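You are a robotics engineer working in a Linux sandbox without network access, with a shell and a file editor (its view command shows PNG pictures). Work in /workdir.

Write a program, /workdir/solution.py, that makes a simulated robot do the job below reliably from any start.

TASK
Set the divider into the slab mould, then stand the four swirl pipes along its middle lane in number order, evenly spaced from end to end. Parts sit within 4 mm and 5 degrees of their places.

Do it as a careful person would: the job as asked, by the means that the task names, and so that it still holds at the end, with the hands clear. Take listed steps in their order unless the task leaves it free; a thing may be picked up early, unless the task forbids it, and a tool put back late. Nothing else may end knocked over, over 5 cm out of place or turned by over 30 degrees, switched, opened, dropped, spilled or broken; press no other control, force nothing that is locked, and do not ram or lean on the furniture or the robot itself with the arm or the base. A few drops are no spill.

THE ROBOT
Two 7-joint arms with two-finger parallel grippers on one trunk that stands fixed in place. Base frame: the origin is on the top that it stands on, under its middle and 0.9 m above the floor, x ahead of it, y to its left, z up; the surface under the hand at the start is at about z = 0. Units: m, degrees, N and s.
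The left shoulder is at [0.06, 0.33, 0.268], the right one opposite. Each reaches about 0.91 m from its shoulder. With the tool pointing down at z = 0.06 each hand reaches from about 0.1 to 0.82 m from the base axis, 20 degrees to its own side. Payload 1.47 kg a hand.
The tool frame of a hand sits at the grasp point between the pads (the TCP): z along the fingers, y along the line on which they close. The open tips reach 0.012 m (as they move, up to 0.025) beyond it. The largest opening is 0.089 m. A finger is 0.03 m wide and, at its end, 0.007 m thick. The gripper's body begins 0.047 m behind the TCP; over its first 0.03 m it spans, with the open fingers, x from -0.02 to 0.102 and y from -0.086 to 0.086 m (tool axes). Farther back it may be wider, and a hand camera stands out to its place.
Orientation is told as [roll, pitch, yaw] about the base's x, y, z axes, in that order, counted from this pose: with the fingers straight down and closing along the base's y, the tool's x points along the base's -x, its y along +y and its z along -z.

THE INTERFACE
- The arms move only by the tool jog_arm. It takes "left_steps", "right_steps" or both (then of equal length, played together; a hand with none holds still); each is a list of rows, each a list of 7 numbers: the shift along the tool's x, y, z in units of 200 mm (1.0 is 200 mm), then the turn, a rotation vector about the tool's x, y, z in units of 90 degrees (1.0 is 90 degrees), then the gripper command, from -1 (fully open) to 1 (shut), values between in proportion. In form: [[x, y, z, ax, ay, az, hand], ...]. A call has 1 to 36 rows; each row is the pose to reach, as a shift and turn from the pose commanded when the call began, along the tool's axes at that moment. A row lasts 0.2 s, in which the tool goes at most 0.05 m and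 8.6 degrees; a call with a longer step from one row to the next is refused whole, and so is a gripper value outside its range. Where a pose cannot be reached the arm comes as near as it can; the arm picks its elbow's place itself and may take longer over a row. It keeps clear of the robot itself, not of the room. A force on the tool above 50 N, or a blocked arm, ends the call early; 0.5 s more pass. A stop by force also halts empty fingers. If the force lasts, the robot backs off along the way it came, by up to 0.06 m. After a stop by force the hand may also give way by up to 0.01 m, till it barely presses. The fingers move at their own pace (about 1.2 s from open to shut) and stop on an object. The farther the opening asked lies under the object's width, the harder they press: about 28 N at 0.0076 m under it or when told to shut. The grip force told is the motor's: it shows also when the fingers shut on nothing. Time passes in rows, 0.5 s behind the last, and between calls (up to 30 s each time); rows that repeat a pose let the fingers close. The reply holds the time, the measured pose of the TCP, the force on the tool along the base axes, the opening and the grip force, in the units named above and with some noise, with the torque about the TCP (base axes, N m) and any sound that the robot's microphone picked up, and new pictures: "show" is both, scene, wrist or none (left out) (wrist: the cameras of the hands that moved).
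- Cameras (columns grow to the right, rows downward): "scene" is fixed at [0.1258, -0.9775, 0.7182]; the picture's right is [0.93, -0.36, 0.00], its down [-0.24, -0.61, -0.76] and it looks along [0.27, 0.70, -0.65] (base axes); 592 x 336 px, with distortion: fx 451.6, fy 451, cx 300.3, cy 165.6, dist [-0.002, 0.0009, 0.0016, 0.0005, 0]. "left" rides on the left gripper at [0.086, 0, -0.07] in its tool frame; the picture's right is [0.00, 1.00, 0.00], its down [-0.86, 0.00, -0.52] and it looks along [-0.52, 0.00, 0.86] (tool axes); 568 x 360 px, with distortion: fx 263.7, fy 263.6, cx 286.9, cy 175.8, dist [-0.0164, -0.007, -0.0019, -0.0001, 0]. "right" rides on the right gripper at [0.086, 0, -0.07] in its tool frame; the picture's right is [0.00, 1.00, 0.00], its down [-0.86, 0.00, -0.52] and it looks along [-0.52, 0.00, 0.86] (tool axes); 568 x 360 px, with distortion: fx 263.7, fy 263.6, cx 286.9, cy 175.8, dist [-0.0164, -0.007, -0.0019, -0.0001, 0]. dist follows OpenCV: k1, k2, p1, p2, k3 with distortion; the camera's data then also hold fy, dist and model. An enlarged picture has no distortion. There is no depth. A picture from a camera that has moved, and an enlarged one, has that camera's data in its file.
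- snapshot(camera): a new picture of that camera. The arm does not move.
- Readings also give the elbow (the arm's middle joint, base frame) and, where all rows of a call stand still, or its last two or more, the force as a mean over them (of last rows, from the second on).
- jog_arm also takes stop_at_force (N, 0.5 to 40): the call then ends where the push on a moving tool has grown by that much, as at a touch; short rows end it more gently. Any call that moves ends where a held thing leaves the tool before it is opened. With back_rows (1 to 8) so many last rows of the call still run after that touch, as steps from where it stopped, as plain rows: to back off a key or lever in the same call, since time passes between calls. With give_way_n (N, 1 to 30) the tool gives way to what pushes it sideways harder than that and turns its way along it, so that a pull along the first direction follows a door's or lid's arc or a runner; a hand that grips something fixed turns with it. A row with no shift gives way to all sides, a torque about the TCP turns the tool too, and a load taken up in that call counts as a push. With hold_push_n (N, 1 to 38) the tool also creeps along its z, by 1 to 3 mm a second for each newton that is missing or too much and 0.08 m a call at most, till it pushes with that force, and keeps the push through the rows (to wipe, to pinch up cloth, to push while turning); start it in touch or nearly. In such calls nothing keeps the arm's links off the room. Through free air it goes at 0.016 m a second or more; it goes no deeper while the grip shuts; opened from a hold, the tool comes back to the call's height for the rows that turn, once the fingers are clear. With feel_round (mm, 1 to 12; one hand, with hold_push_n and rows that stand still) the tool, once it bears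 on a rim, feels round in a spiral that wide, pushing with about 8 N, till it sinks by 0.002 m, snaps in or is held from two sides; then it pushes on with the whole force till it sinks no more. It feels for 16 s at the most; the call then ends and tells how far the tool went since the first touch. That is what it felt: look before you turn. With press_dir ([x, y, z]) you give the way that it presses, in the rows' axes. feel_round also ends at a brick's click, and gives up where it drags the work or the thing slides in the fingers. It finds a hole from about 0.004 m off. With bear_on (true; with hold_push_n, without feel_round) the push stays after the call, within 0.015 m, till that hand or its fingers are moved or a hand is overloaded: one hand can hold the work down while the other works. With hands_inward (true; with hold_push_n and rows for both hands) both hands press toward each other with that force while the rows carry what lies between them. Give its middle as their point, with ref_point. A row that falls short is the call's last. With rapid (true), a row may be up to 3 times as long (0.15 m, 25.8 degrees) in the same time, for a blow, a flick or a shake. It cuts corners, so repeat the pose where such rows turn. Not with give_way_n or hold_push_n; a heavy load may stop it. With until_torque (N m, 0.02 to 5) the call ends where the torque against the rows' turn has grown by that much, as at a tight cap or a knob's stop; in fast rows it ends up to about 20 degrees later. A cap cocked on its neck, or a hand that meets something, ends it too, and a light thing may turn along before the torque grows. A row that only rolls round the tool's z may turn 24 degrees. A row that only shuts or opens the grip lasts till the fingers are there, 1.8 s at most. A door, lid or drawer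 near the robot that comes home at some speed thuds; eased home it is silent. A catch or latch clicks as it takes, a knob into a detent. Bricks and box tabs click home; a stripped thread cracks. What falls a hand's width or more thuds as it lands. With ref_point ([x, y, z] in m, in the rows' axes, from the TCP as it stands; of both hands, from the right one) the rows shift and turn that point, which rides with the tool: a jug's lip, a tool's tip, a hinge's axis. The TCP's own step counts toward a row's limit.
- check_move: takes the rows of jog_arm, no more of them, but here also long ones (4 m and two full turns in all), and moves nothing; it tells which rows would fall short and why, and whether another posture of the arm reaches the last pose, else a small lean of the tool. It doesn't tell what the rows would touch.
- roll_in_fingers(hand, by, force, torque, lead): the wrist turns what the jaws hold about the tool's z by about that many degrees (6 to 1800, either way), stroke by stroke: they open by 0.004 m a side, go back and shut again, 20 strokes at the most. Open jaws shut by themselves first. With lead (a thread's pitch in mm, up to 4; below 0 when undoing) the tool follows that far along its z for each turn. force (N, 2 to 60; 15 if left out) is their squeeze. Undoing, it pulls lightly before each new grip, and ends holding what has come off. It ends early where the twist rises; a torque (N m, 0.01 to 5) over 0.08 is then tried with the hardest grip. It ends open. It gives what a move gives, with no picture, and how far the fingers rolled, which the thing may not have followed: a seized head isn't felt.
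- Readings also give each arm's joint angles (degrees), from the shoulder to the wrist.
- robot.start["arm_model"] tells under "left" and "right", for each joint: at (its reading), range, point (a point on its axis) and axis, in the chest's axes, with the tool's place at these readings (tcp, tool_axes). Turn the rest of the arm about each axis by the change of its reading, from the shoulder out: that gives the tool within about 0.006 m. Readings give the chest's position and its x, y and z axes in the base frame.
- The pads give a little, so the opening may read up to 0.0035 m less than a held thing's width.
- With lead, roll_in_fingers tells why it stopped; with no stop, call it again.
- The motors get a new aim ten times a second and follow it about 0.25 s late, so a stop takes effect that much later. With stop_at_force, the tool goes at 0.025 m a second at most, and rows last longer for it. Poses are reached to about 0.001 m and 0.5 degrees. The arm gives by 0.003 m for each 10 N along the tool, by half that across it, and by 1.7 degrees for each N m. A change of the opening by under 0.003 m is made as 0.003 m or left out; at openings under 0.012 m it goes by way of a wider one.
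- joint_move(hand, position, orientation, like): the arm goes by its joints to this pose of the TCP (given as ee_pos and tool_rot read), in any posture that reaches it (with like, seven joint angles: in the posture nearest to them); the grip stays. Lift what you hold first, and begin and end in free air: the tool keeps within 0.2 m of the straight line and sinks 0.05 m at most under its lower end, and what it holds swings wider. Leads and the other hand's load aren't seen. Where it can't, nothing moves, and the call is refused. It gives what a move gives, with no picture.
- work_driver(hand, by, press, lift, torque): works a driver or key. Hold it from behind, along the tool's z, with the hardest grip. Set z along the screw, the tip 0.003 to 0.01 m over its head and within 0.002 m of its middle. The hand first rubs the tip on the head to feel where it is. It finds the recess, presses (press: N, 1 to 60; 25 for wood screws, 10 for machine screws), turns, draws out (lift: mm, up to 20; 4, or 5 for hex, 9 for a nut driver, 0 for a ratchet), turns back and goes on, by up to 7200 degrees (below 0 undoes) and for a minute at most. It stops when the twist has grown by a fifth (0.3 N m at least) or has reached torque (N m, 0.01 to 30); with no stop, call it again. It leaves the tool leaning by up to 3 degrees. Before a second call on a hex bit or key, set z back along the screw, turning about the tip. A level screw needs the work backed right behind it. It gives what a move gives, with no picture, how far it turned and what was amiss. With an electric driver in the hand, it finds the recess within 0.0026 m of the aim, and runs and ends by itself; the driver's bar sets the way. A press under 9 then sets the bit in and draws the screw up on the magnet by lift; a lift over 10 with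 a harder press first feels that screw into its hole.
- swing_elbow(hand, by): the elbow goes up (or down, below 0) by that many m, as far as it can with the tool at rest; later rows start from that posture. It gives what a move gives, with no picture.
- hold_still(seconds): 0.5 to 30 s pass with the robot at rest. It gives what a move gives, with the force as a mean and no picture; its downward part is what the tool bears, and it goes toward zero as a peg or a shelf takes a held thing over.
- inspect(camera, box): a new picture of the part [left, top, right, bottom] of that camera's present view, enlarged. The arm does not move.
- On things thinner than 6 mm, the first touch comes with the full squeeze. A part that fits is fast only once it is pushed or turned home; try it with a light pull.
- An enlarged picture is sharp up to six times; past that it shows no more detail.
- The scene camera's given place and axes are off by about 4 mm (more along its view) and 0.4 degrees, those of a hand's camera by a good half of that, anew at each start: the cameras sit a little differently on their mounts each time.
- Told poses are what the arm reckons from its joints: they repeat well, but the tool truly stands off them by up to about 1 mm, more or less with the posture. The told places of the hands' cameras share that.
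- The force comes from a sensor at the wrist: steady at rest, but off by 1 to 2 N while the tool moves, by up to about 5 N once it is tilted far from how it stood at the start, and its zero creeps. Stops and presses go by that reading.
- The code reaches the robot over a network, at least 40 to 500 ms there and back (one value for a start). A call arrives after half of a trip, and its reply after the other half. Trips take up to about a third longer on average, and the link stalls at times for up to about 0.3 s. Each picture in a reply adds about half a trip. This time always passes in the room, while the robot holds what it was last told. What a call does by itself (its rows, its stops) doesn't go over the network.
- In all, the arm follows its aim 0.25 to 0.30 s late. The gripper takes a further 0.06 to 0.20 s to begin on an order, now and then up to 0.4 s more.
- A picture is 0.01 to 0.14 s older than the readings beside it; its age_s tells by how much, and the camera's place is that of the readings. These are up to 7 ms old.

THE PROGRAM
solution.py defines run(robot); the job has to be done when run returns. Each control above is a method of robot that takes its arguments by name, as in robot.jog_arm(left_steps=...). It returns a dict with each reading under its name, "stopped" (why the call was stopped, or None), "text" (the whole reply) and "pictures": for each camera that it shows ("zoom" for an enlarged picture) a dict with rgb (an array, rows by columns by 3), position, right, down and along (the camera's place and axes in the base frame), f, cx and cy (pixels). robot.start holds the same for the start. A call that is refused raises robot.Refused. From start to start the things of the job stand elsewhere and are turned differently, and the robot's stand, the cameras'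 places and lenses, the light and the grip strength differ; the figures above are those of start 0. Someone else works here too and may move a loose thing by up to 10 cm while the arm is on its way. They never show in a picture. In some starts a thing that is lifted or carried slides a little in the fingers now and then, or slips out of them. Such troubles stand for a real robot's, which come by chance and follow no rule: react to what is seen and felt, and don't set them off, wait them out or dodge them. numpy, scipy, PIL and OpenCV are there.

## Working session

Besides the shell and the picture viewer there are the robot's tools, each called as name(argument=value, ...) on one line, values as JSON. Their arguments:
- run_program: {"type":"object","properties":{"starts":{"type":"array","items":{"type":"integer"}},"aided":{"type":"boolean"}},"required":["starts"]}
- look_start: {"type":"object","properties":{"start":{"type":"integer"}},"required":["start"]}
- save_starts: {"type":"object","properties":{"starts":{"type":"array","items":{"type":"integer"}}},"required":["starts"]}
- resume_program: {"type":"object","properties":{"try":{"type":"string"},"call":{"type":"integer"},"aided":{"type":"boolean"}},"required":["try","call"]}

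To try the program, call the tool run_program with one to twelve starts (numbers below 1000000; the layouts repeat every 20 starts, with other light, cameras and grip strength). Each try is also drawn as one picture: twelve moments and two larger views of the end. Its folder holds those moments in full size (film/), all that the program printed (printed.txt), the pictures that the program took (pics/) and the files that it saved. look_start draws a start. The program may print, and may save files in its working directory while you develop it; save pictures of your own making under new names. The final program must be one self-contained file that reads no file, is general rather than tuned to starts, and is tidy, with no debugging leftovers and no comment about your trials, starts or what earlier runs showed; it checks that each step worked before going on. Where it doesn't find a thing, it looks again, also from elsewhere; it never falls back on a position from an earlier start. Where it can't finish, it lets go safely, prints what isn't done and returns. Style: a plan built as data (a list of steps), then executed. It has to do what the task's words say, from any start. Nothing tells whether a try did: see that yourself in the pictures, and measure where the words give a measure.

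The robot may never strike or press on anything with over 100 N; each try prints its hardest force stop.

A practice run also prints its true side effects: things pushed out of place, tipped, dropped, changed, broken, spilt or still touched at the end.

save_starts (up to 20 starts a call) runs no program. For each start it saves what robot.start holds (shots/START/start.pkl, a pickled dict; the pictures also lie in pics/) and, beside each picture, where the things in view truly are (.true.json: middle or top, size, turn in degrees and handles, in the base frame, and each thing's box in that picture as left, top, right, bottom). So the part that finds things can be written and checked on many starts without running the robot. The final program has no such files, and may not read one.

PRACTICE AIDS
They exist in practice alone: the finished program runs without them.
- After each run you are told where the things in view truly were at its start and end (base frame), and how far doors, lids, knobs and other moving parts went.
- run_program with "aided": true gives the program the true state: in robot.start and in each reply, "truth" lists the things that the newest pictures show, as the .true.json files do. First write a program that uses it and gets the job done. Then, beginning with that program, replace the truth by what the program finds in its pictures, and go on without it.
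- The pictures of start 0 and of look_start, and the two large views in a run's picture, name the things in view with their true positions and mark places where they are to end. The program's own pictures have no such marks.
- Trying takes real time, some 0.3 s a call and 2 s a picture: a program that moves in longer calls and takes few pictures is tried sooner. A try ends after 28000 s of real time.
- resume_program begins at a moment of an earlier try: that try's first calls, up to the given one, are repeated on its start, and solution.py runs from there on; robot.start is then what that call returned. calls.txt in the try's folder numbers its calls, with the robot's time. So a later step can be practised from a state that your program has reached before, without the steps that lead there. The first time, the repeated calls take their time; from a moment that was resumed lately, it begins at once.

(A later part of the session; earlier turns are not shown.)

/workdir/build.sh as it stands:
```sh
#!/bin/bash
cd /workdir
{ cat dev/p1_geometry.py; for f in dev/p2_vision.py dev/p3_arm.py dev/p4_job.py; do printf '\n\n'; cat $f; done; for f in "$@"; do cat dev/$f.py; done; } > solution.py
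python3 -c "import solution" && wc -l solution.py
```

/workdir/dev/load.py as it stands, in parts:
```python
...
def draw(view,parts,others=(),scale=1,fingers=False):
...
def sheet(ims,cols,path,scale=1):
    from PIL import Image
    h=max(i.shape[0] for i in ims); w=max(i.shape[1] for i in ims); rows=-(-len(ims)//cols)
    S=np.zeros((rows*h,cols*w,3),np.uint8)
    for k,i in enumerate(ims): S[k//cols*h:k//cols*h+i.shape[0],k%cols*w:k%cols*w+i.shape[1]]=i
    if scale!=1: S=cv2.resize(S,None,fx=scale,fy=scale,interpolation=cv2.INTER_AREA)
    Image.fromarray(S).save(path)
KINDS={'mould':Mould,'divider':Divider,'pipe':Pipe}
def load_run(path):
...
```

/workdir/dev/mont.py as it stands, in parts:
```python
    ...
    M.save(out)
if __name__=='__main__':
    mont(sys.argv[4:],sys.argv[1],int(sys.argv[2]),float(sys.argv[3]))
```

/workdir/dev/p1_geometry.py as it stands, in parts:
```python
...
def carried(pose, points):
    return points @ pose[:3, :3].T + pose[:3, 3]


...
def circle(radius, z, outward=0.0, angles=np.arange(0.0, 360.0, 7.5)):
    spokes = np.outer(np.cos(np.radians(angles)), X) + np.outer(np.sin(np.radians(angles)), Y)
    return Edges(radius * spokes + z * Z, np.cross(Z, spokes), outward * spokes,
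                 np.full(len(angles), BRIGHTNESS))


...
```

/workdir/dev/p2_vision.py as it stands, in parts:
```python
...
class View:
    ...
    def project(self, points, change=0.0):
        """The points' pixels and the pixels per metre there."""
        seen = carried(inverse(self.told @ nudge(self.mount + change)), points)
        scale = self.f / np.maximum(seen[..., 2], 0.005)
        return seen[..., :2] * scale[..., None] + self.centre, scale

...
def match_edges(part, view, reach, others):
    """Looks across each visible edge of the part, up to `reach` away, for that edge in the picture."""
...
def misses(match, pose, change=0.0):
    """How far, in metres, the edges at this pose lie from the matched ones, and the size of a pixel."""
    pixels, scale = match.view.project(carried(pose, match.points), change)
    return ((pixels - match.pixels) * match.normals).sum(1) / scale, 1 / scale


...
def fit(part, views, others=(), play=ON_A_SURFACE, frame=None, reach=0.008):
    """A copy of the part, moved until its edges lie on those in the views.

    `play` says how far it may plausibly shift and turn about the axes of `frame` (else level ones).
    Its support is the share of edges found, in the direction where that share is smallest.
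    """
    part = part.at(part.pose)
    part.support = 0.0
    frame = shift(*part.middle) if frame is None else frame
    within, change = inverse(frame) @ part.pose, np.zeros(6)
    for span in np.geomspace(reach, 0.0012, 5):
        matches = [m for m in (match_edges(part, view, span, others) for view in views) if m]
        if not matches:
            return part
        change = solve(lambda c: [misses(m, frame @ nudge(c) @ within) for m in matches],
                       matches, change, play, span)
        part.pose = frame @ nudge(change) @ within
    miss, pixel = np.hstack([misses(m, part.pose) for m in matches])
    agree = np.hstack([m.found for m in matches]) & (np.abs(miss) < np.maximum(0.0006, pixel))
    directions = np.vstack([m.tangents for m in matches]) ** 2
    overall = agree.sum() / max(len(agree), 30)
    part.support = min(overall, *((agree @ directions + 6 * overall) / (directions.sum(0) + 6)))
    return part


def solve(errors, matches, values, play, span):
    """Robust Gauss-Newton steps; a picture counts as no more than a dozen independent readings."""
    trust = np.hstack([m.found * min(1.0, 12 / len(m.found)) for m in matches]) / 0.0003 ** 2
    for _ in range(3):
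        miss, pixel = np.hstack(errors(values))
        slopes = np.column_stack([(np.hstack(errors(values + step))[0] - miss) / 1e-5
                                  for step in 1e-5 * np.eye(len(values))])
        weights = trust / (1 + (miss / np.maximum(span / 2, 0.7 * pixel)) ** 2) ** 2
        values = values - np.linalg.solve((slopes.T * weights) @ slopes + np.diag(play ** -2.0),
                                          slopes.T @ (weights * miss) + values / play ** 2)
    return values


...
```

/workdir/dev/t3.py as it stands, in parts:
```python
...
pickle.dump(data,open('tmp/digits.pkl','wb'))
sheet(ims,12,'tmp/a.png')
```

```bash
cd /workdir; tail -n +17 runs/011_start0/trace.txt | cut -c1-150 | sed 's/  */ /g' | head -150
```

```text
[ 21 41.1] pick divider 
[ 23 43.1] fit confirm<pick divider [ 0.4716 -0.565 0.05 ] sup 0.56 moved 0.6 err [-0.4 0. 0. ] tilt 0.0/0 yaw 0.1
[ 25 47.2] fit confirm<pick divider [ 0.4717 -0.5657 0.05 ] sup 0.52 moved 0.7 err [-0.3 -0.7 0. ] tilt 0.0/0 yaw 0.2
[ 27 53.5] put mould 
[ 30 57.1] fit watch<carry divider [ 0.4712 -0.5643 0.2043] sup 0.86 moved 1.5 err [-0.8 0.7 0.3] tilt 0.3/0 yaw -0.0
[ 34 64.5] fit watch<line_up divider [ 0.2644 -0.4497 0.1433] sup 0.96 moved 0.7 err [-0.6 -0.7 0.3] tilt 0.2/0 yaw -0.1
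[ 34 64.5] fit watch<line_up mould [ 0.2646 -0.4502 0.0385] sup 0.85 moved 0.1 err [-0.4 -0.2 -0.5] tilt 0.0/0 yaw -0.0
[ 37 66.6] fit watch<line_up divider [ 0.2642 -0.4497 0.1425] sup 0.95 moved 0.1 err [-0.8 -0.7 0.5] tilt 0.2/0 yaw -0.0
[ 37 66.6] fit watch<line_up mould [ 0.2644 -0.4502 0.0385] sup 0.83 moved 0.2 err [-0.6 -0.2 -0.5] tilt 0.0/0 yaw -0.0
[ 40 71.6] fit watch<line_up divider [ 0.2641 -0.4504 0.0635] sup 0.87 moved 0.4 err [-0.9 -0.4 0.5] tilt 0.1/0 yaw -0.1
[ 41 74.0] STOP stopped in row 1 (right hand): the force on the tool changed by as much as was asked; the commanded pose now lies on the row's line,
[ 41 74.0] let_go 
[ 43 78.3] locate mould
[ 45 79.7] fit confirm<locate mould [ 0.2644 -0.4503 0.0385] sup 0.95 moved 0.1 err [-0.6 -0.3 -0.5] tilt 0.0/0 yaw -0.1
[ 45 79.7] locate divider
[ 47 81.3] fit confirm<locate divider [ 0.2644 -0.4508 0.061 ] sup 0.78 moved 0.5 err [-0.6 0.2 -0. ] tilt 0.0/0 yaw -0.1
[ 47 81.3] pipe_numbered 1
[ 47 81.3] find_pipes
[ 49 84.7] fit find_pipes<g pipe [ 0.5896 -0.3284 0.055 ] sup 0.50 moved 2.4 err [ 0.6 -0.4 0. ] tilt 0.0/0
[ 50 84.7] fit confirm<find_pipes pipe [ 0.5892 -0.3274 0.055 ] sup 0.98 moved 1.1 err [0.2 0.6 0. ] tilt 0.0/0
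[ 50 84.7] fit find_pipes<g pipe [ 0.479 -0.3907 0.055 ] sup 0.59 moved 2.9 err [-1. 1.3 0. ] tilt 0.0/0
[ 51 84.7] fit confirm<find_pipes pipe [ 0.4793 -0.392 0.055 ] sup 1.00 moved 1.3 err [-0.7 0. 0. ] tilt 0.0/0
[ 51 84.7] fit find_pipes<g pipe [ 0.6764 -0.3557 0.055 ] sup 0.50 moved 0.5 err [ 1.4 -0.7 0. ] tilt 0.0/0
[ 52 84.7] fit confirm<find_pipes pipe [ 0.6754 -0.3545 0.055 ] sup 0.97 moved 1.6 err [0.4 0.5 0. ] tilt 0.0/0
[ 52 84.7] fit find_pipes<g pipe [ 0.4135 -0.3749 0.055 ] sup 0.56 moved 1.9 err [-1.5 1.1 0. ] tilt 0.0/0
[ 53 84.7] fit confirm<find_pipes pipe [ 0.415 -0.3755 0.055 ] sup 0.99 moved 1.6 err [0. 0.5 0. ] tilt 0.0/0
[ 55 90.2] fit confirm<read pipe [ 0.5891 -0.3269 0.055 ] sup 0.97 moved 0.5 err [0.1 1.1 0. ] tilt 0.0/0
[ 55 90.2] read [ 0.589 -0.327 0.055] 3 yaw 120 lean 0
[ 56 90.2] fit confirm<read pipe [ 0.4795 -0.3915 0.055 ] sup 0.95 moved 0.5 err [-0.5 0.5 0. ] tilt 0.0/0
[ 56 90.2] read [ 0.479 -0.392 0.055] None yaw 0 lean 0
[ 57 90.2] fit confirm<read pipe [ 0.6751 -0.354 0.055 ] sup 0.95 moved 0.6 err [0.1 1. 0. ] tilt 0.0/0
[ 57 90.2] read [ 0.675 -0.354 0.055] None yaw 0 lean 0
[ 59 93.4] fit confirm<read pipe [ 0.4792 -0.3915 0.055 ] sup 0.99 moved 0.2 err [-0.8 0.5 0. ] tilt 0.0/0
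[ 59 93.4] read [ 0.479 -0.392 0.055] 2 yaw 79 lean 0
[ 60 93.4] fit confirm<read pipe [ 0.4149 -0.375 0.055 ] sup 0.94 moved 0.6 err [-0.1 1. 0. ] tilt 0.0/0
[ 60 93.4] read [ 0.415 -0.375 0.055] None yaw -0 lean 0
[ 62 96.4] fit confirm<read pipe [ 0.6747 -0.354 0.055 ] sup 0.96 moved 0.4 err [-0.3 1. 0. ] tilt 0.0/0
[ 62 96.4] read [ 0.675 -0.354 0.055] None yaw 0 lean 0
[ 64 103.8] fit confirm<read pipe [ 0.6755 -0.3546 0.055 ] sup 0.96 moved 1.0 err [0.5 0.4 0. ] tilt 0.0/0
[ 64 103.8] read [ 0.676 -0.355 0.055] None yaw -0 lean 0
[ 66 110.4] fit confirm<read pipe [ 0.6746 -0.3536 0.055 ] sup 0.91 moved 1.3 err [-0.4 1.4 0. ] tilt 0.0/0
[ 66 110.4] read [ 0.675 -0.354 0.055] None yaw -0 lean 0
[ 68 115.6] fit confirm<read pipe [ 0.6747 -0.3542 0.055 ] sup 0.87 moved 0.6 err [-0.3 0.8 0. ] tilt 0.0/0
[ 68 115.6] read [ 0.675 -0.354 0.055] None yaw -0 lean 0
[ 70 119.4] fit confirm<read pipe [ 0.6747 -0.3539 0.055 ] sup 0.90 moved 0.4 err [-0.3 1.1 0. ] tilt 0.0/0
[ 70 119.4] read [ 0.675 -0.354 0.055] 4 yaw -143 lean 0
[ 72 123.5] fit confirm<read pipe [ 0.4149 -0.3755 0.055 ] sup 0.98 moved 0.5 err [-0.1 0.5 0. ] tilt 0.0/0
[ 72 123.5] read [ 0.415 -0.375 0.055] 1 yaw 86 lean 0
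[ 72 123.5] pick pipe 
[ 75 128.8] fit confirm<pick pipe [ 0.415 -0.3751 0.055 ] sup 0.98 moved 0.4 err [0. 0.9 0. ] tilt 0.0/0
[ 77 132.6] fit confirm<pick pipe [ 0.4151 -0.3748 0.055 ] sup 0.99 moved 0.2 err [0.1 1.2 0. ] tilt 0.0/0
[ 79 136.9] put divider 
[ 82 140.5] fit watch<carry pipe [ 0.4146 -0.3755 0.2099] sup 0.95 moved 0.5 err [-0.4 0.5 -0.1] tilt 0.2/0
[ 86 146.1] fit watch<line_up pipe [ 0.2644 -0.3585 0.1817] sup 0.78 moved 0.2 err [-0.6 -0.5 -0.3] tilt 0.1/0
[ 86 146.1] fit watch<line_up pipe [ 0.2644 -0.3585 0.1817] sup 0.79 moved 4.0 err [-0.6 -0.5 -0.3] tilt 0.1/0
[ 86 146.1] fit watch<line_up pipe [ 0.2645 -0.3587 0.1799] sup 0.49 moved 6.2 err [-0.5 -0.7 -2.1] tilt 1.0/0
[ 86 146.1] fit watch<line_up pipe [ 0.2644 -0.3592 0.1736] sup 0.33 moved 4.9 err [-0.6 -1.2 -8.4] tilt 3.8/0
[ 86 146.1] fit watch<line_up pipe [ 0.2642 -0.361 0.1697] sup 0.16 moved 6.4 err [ -0.8 -3. -12.3] tilt 3.2/0
[ 86 146.1] fit watch<line_up pipe [ 0.2644 -0.359 0.1578] sup 0.13 moved 0.2 err [ -0.6 -1. -24.2] tilt 1.7/0
[ 86 146.1] fit watch<line_up pipe [ 0.264 -0.3601 0.151 ] sup 0.17 moved 1.6 err [ -1. -2.1 -31. ] tilt 0.8/0
[ 86 146.1] fit watch<line_up divider [ 0.2644 -0.451 0.061 ] sup 0.77 moved 0.2 err [-0.6 -0. -0. ] tilt 0.0/0 yaw -0.1
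[ 89 152.7] fit watch<line_up pipe [ 0.2647 -0.3589 0.0691] sup 1.00 moved 0.4 err [-0.3 0.1 0.1] tilt 0.4/0
[ 90 155.1] STOP stopped in row 1 (right hand): the force on the tool changed by as much as was asked; the commanded pose now lies on the row's line,
[ 90 155.1] let_go 
[ 92 158.6] locate divider
[ 94 160.4] fit confirm<locate divider [ 0.2644 -0.4506 0.061 ] sup 0.87 moved 0.4 err [-0.6 0.4 -0. ] tilt 0.0/0 yaw -0.1
[ 95 160.4] fit confirm<pipe_placed pipe [ 0.2649 -0.3593 0.066 ] sup 0.96 moved 0.4 err [-1.1 -0.3 -0. ] tilt 0.0/0
[ 95 160.4] pipe_numbered 2
[ 95 160.4] pick pipe 
[ 97 164.5] fit confirm<pick pipe [ 0.479 -0.3916 0.055 ] sup 0.98 moved 0.2 err [-1. 0.4 0. ] tilt 0.0/0
[ 99 168.3] fit confirm<pick pipe [ 0.4792 -0.3912 0.055 ] sup 0.96 moved 0.5 err [-0.8 0.8 0. ] tilt 0.0/0
[101 172.4] put divider 
[104 176.0] fit watch<carry pipe [ 0.4791 -0.3908 0.2099] sup 0.92 moved 0.7 err [-0.9 1.2 -0.1] tilt 0.6/0
[108 181.9] fit watch<line_up pipe [ 0.2639 -0.4198 0.1822] sup 0.83 moved 0.6 err [-1.1 0.2 0.2] tilt 0.3/0
[108 181.9] fit watch<line_up divider [ 0.2643 -0.4505 0.061 ] sup 0.99 moved 0.1 err [-0.7 0.5 -0. ] tilt 0.0/0 yaw -0.1
[111 188.3] fit watch<line_up pipe [ 0.2649 -0.4191 0.0684] sup 0.94 moved 0.3 err [-0.1 -0.1 -0.6] tilt 0.4/0
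[112 190.7] STOP stopped in row 1 (right hand): the force on the tool changed by as much as was asked; the commanded pose now lies on the row's line,
[112 190.7] let_go 
[114 194.2] locate divider
[116 195.7] fit confirm<locate divider [ 0.2646 -0.4507 0.061 ] sup 0.85 moved 0.3 err [-0.4 0.3 -0. ] tilt 0.0/0 yaw -0.1
[117 195.7] fit confirm<pipe_placed pipe [ 0.2656 -0.4193 0.066 ] sup 0.98 moved 1.3 err [-0.4 -0.3 -0. ] tilt 0.0/0
[117 195.7] pipe_numbered 3
[117 195.7] pick pipe 
[119 200.4] fit confirm<pick pipe [ 0.589 -0.3267 0.055 ] sup 0.96 moved 0.2 err [0. 1.3 0. ] tilt 0.0/0
[121 204.2] fit confirm<pick pipe [ 0.5888 -0.3268 0.055 ] sup 0.99 moved 0.3 err [-0.2 1.2 0. ] tilt 0.0/0
[123 208.5] put divider 
[126 212.2] fit watch<carry pipe [ 0.5883 -0.3266 0.2091] sup 0.93 moved 1.0 err [-0.7 0.4 0.1] tilt 0.1/0
[130 219.3] fit watch<line_up pipe [ 0.265 -0.4825 0.1829] sup 0.87 moved 0.7 err [-1. 0.5 -0.1] tilt 0.5/0
[130 219.3] fit watch<line_up divider [ 0.2643 -0.4505 0.061 ] sup 0.45 moved 0.4 err [-0.7 0.5 -0. ] tilt 0.0/0 yaw -0.1
[133 221.4] fit watch<line_up pipe [ 0.2649 -0.4819 0.1816] sup 0.87 moved 0.4 err [-1.1 0.1 0.6] tilt 0.3/0
[133 221.4] fit watch<line_up divider [ 0.2645 -0.4501 0.061 ] sup 0.75 moved 0.4 err [-0.5 0.9 -0. ] tilt 0.0/0 yaw -0.1
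[136 227.8] fit watch<line_up pipe [ 0.2644 -0.4814 0.0688] sup 0.90 moved 0.1 err [-0.6 -0.4 -0.2] tilt 0.3/0
[137 229.9] let_go 
[139 233.2] locate divider
[141 234.6] fit confirm<locate divider [ 0.2644 -0.4507 0.061 ] sup 0.88 moved 0.6 err [-0.6 0.3 -0. ] tilt 0.0/0 yaw -0.1
[142 234.6] fit confirm<pipe_placed pipe [ 0.2645 -0.4816 0.066 ] sup 1.00 moved 0.9 err [-0.5 0.4 -0. ] tilt 0.0/0
[142 234.6] pipe_numbered 4
[142 234.6] pick pipe 
[144 240.5] fit confirm<pick pipe [ 0.6748 -0.3537 0.055 ] sup 0.94 moved 0.2 err [-0.2 1.3 0. ] tilt 0.0/0
[146 244.2] fit confirm<pick pipe [ 0.6753 -0.3537 0.055 ] sup 0.94 moved 0.5 err [0.3 1.3 0. ] tilt 0.0/0
[148 248.5] put divider 
[149 250.5] STOP stopped in row 7 (right hand): the held thing left the tool; the commanded pose is now the measured one [0.6753, -0.3544, 0.1785] [-
[149 250.5] recover
[149 250.5] let_go 
[152 256.8] pipe_numbered 4
[152 256.8] find_pipes
[154 261.6] fit find_pipes<g pipe [ 0.6779 -0.3576 0.055 ] sup 0.50 moved 2.1 err [-0.1 -0.6 0. ] tilt 0.0/0
[155 261.6] fit confirm<find_pipes pipe [ 0.6776 -0.3563 0.055 ] sup 0.99 moved 1.4 err [-0.4 0.7 0. ] tilt 0.0/0
[157 265.7] fit confirm<read pipe [ 0.6774 -0.3553 0.055 ] sup 0.97 moved 1.1 err [-0.6 1.7 0. ] tilt 0.0/0
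[157 265.7] read [ 0.677 -0.355 0.055] None yaw 0 lean 0
[159 273.1] fit confirm<read pipe [ 0.6774 -0.3559 0.055 ] sup 0.92 moved 0.7 err [-0.6 1.1 0. ] tilt 0.0/0
[159 273.1] read [ 0.677 -0.356 0.055] None yaw -0 lean 0
[161 279.8] fit confirm<read pipe [ 0.6768 -0.3553 0.055 ] sup 0.78 moved 0.8 err [-1.2 1.7 0. ] tilt 0.0/0
[161 279.8] read [ 0.677 -0.355 0.055] None yaw -0 lean 0
[163 285.0] fit confirm<read pipe [ 0.6769 -0.3558 0.055 ] sup 0.94 moved 0.5 err [-1.1 1.2 0. ] tilt 0.0/0
[163 285.0] read [ 0.677 -0.356 0.055] None yaw -0 lean 0
[165 288.8] fit confirm<read pipe [ 0.6766 -0.3557 0.055 ] sup 0.97 moved 0.3 err [-1.4 1.3 -0. ] tilt 0.0/0
[165 288.8] read [ 0.677 -0.356 0.055] 4 yaw -143 lean 0
[165 288.8] pick pipe 
[167 292.5] fit confirm<pick pipe [ 0.6773 -0.3558 0.055 ] sup 0.98 moved 0.6 err [-0.7 1.2 -0. ] tilt 0.0/0
[169 296.3] fit confirm<pick pipe [ 0.6774 -0.3557 0.055 ] sup 0.94 moved 0.2 err [-0.6 1.3 -0. ] tilt 0.0/0
[171 300.6] put divider 
[174 304.3] fit watch<carry pipe [ 0.6767 -0.356 0.2098] sup 0.88 moved 0.5 err [-0.3 1. -0.2] tilt 0.4/0
[175 306.6] STOP stopped in row 4 (right hand): the held thing left the tool; the commanded pose is now the measured one [0.6233, -0.3792, 0.2657] [0
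[175 306.6] SOUND .0002, 1.0, 0.0], [0.0, 0.0, 1.0]] heard: thud stopped in row 4 (right hand): the held thing left the tool; the commanded pose is n
[175 306.6] recover
[175 306.6] let_go 
[177 311.5] pipe_numbered 4
[177 311.5] find_pipes
[179 315.9] fit find_pipes<g pipe [ 0.6676 -0.363 0.055 ] sup 0.51 moved 1.1 err [ 0.6 -1. 0. ] tilt 0.0/0
[180 315.9] fit confirm<find_pipes pipe [ 0.6674 -0.3619 0.055 ] sup 0.97 moved 1.1 err [0.4 0.1 0. ] tilt 0.0/0
[182 320.0] fit confirm<read pipe [ 0.6673 -0.3611 0.055 ] sup 0.97 moved 0.8 err [0.3 0.9 0. ] tilt 0.0/0
[182 320.0] read [ 0.667 -0.361 0.055] None yaw 0 lean 0
[184 327.4] fit confirm<read pipe [ 0.6674 -0.3614 0.055 ] sup 0.93 moved 0.3 err [0.4 0.6 0. ] tilt 0.0/0
[184 327.4] read [ 0.667 -0.361 0.055] None yaw -0 lean 0
[186 334.0] fit confirm<read pipe [ 0.6671 -0.3606 0.055 ] sup 0.74 moved 0.9 err [0.1 1.4 0. ] tilt 0.0/0
[186 334.0] read [ 0.667 -0.361 0.055] None yaw -0 lean 0
[188 339.3] fit confirm<read pipe [ 0.6667 -0.3615 0.055 ] sup 0.91 moved 1.0 err [-0.3 0.5 0. ] tilt 0.0/0
[188 339.3] read [ 0.667 -0.362 0.055] None yaw -0 lean 0
[190 343.1] fit confirm<read pipe [ 0.6665 -0.3609 0.055 ] sup 0.97 moved 0.7 err [-0.5 1.1 0. ] tilt 0.0/0
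[190 343.1] read [ 0.667 -0.361 0.055] 4 yaw -146 lean 0
[190 343.1] pick pipe 
[192 346.9] fit confirm<pick pipe [ 0.667 -0.3613 0.055 ] sup 0.92 moved 0.7 err [0. 0.7 0. ] tilt 0.0/0
[194 350.6] fit confirm<pick pipe [ 0.6673 -0.3613 0.055 ] sup 0.94 moved 0.3 err [0.3 0.7 0. ] tilt 0.0/0
[196 355.0] put divider 
[199 358.6] fit watch<carry pipe [ 0.6673 -0.3617 0.2096] sup 0.78 moved 1.0 err [-0.7 0.3 -0.4] tilt 0.3/0
[199 358.6] fit watch<carry pipe [ 0.6672 -0.3617 0.2096] sup 0.79 moved 3.0 err [-0.8 0.3 -0.4] tilt 0.3/0
[199 358.6] fit watch<carry pipe [ 0.6671 -0.3617 0.2093] sup 0.81 moved 6.7 err [-0.9 0.3 -0.7] tilt 0.2/0
[203 366.4] fit watch<line_up pipe [ 0.2636 -0.5416 0.1831] sup 0.62 moved 1.7 err [-0.4 0.4 0.1] tilt 0.4/0
[203 366.4] fit watch<line_up pipe [ 0.2636 -0.5416 0.183 ] sup 0.62 moved 5.6 err [-0.4 0.4 0. ] tilt 0.4/0
```

```bash
cd /workdir; cat > dev/show.py <<'EOF'
from load import *
def marked(v,part,others,sc):
    im=cv2.resize(v.rgb,None,fx=sc,fy=sc,interpolation=cv2.INTER_CUBIC).copy()
    m=match_edges(part,v,0.0012,others)
    if m:
        miss,px=misses(m,part.pose); ok=m.found&(np.abs(miss)<np.maximum(0.0006,px))
        for p,o,f in zip(v.project(carried(part.pose,m.points))[0],ok,m.found):
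            cv2.circle(im,tuple(np.round((p+0.5)*sc-0.5).astype(int)),1,(0,255,0) if o else (255,0,0) if f else (0,80,255),-1)
    return im
if __name__=='__main__':
  sc=float(sys.argv[1]); cols=int(sys.argv[2]); ims=[]
  for a in sys.argv[3:]:
    if '_' in a: s,log,fits,V=load_run('runs/'+a); continue
    n=int(a.rstrip('rmdp-')); fs=[f for f in fits if f[0]==n and (a.rstrip('-')[-1].isdigit() or f[2][0]==a.rstrip('-')[-1])]
    v=V[n-a.endswith('-')]
    if fs:
        f=max(fs,key=lambda f:f[5]); im=marked(v,KINDS[f[2]](f[4]),[KINDS[k](p) for k,p in f[6]],sc); a+=' %.2f'%f[5]
    else: im=draw(v,[],[],sc)
    cv2.putText(im,a,(5,20),0,0.7,(255,255,0),2); ims.append(im)
  sheet(ims,cols,'tmp/a.png')
EOF
python3 dev/show.py 1.4 2 011_start0 23 25 130d- 130d 203p- 203p
```

```text
(no output)
```

View /workdir/tmp/a.png

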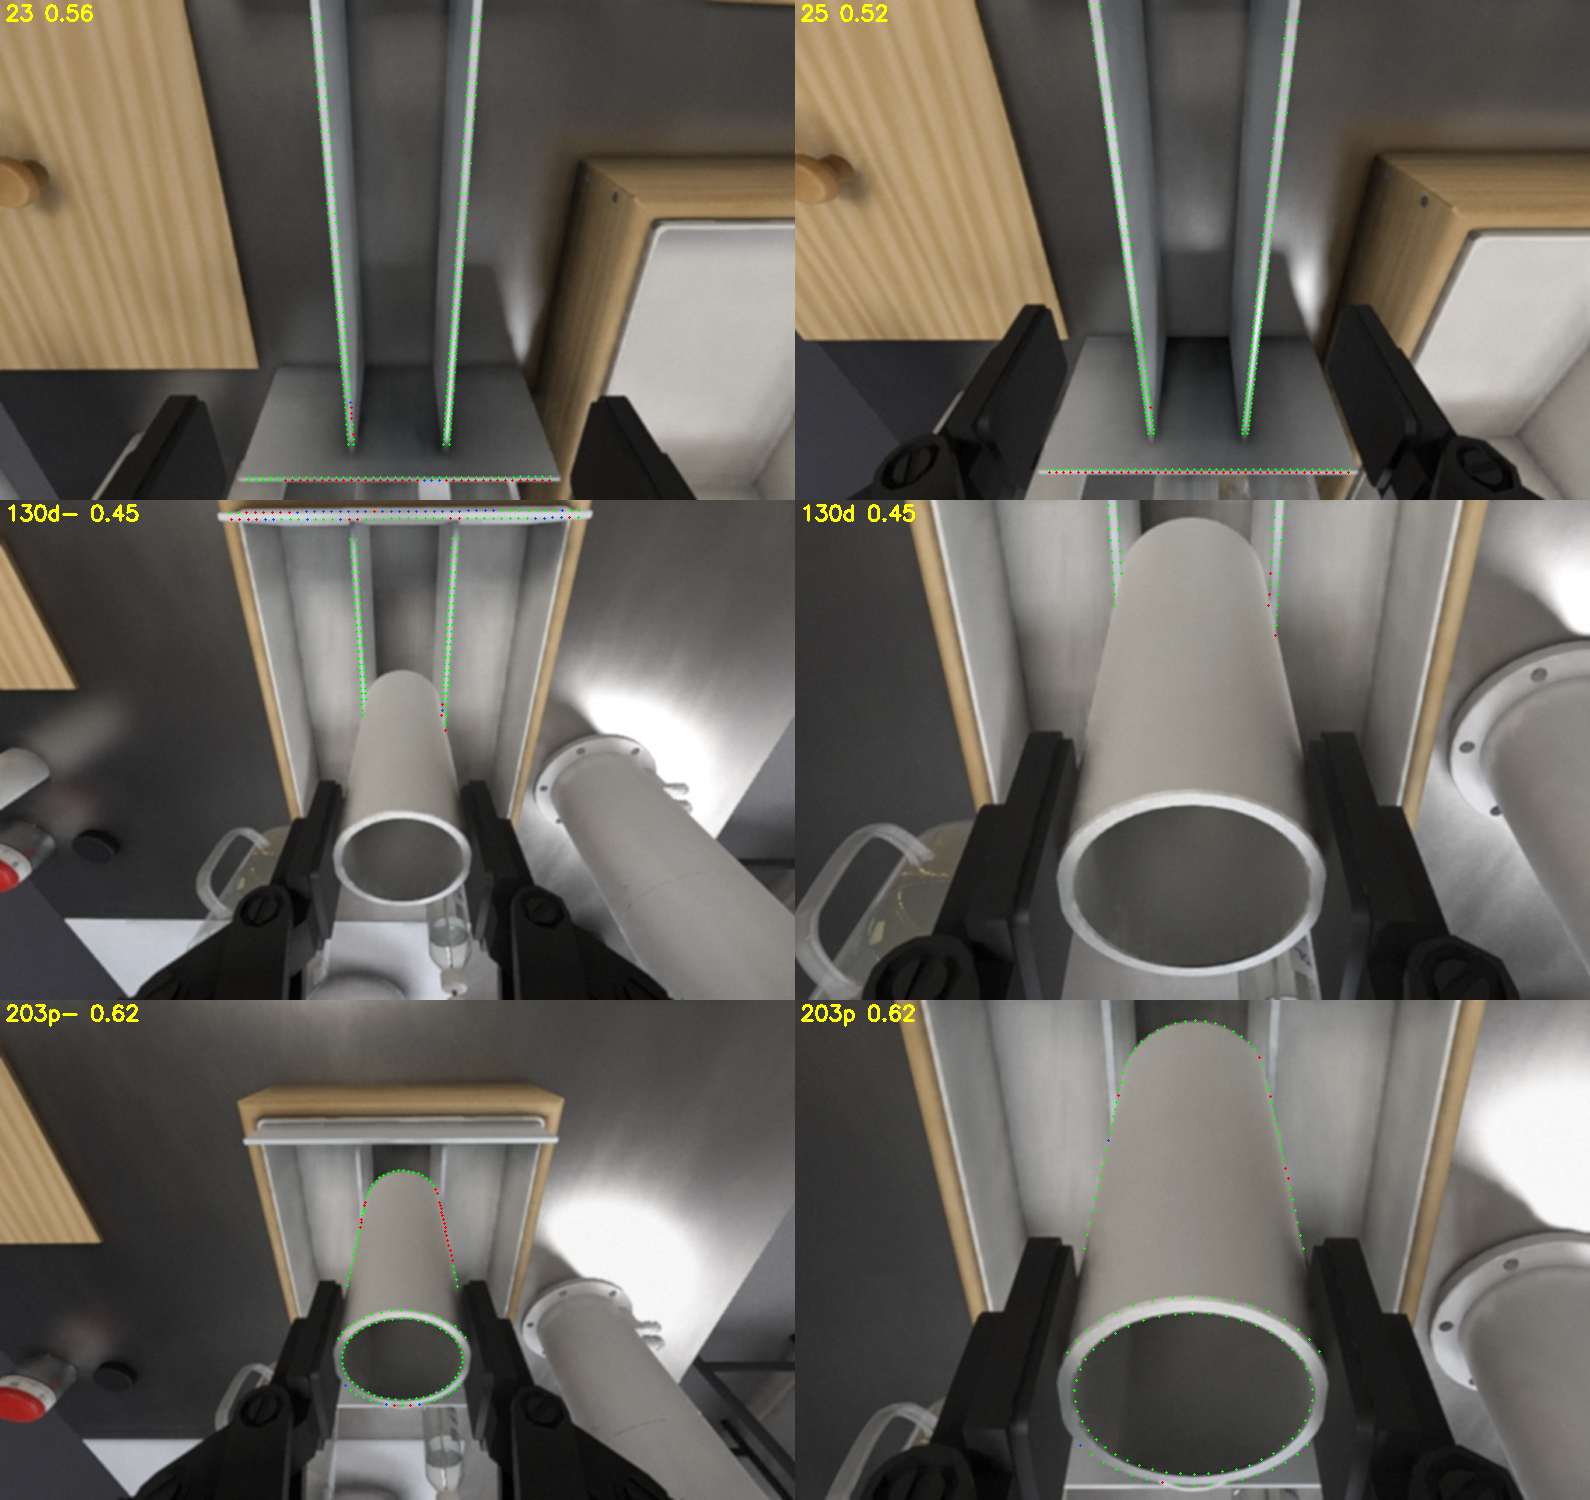

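```bash
cd /workdir; sed -i 's/np.maximum(0.0006, pixel))/np.maximum(0.0007, 1.5 * pixel))/; s/np.maximum(span \/ 2, 0.7 \* pixel)/np.maximum(span \/ 2, 1.2 * pixel)/' dev/p2_vision.py; sed -i 's/np.maximum(0.0006,px)/np.maximum(0.0007,1.5*px)/' dev/show.py; ./build.sh rec; rm -f trace.txt
cat > dev/stats.py <<'EOF'
import sys,re,glob,numpy as np,collections
np.set_printoptions(suppress=True,linewidth=200)
T=collections.defaultdict(list);F=collections.defaultdict(list)
for d in sum((sorted(glob.glob('runs/%s*'%a)) for a in sys.argv[1:]),[]):
    best={}
    for l in open(d+'/trace.txt'):
        m=re.match(r'\[ *(\d+).*fit (\S+) (\w+) \[(.*?)\] (lying)? *sup ([\d.]+).*err \[(.*?)\]',l)
        if not m: continue
        n,who,name,_,ly,sup,err=m.groups(); err=np.array(err.split(),float); sup=float(sup)
        key=(who,name+(' lying' if ly else ''))
        if who.startswith('watch'):
            if (n,key) not in best or best[n,key][0]<sup: best[n,key]=(sup,err)
        else: best[n,key,len(best)]=(sup,err)
    for k,(sup,err) in best.items(): (T if np.abs(err).max()<5 else F)[k[1]].append((sup,*err,d[5:]+':'+k[0]))
for k in sorted(set(T)|set(F)):
    t=sorted(T[k]);f=sorted(F[k])[::-1]
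    print(*k,'| true',len(t),[x[0] for x in t[:3]],'med %.2f'%t[len(t)//2][0] if t else '',t[0][4] if t else '','maxerr',np.abs([x[1:4] for x in t]).max(0) if t else '','| false',len(f),[x[0] for x in f[:3]],f[0][4] if f else '')
EOF
```

```text
1146 solution.py
```

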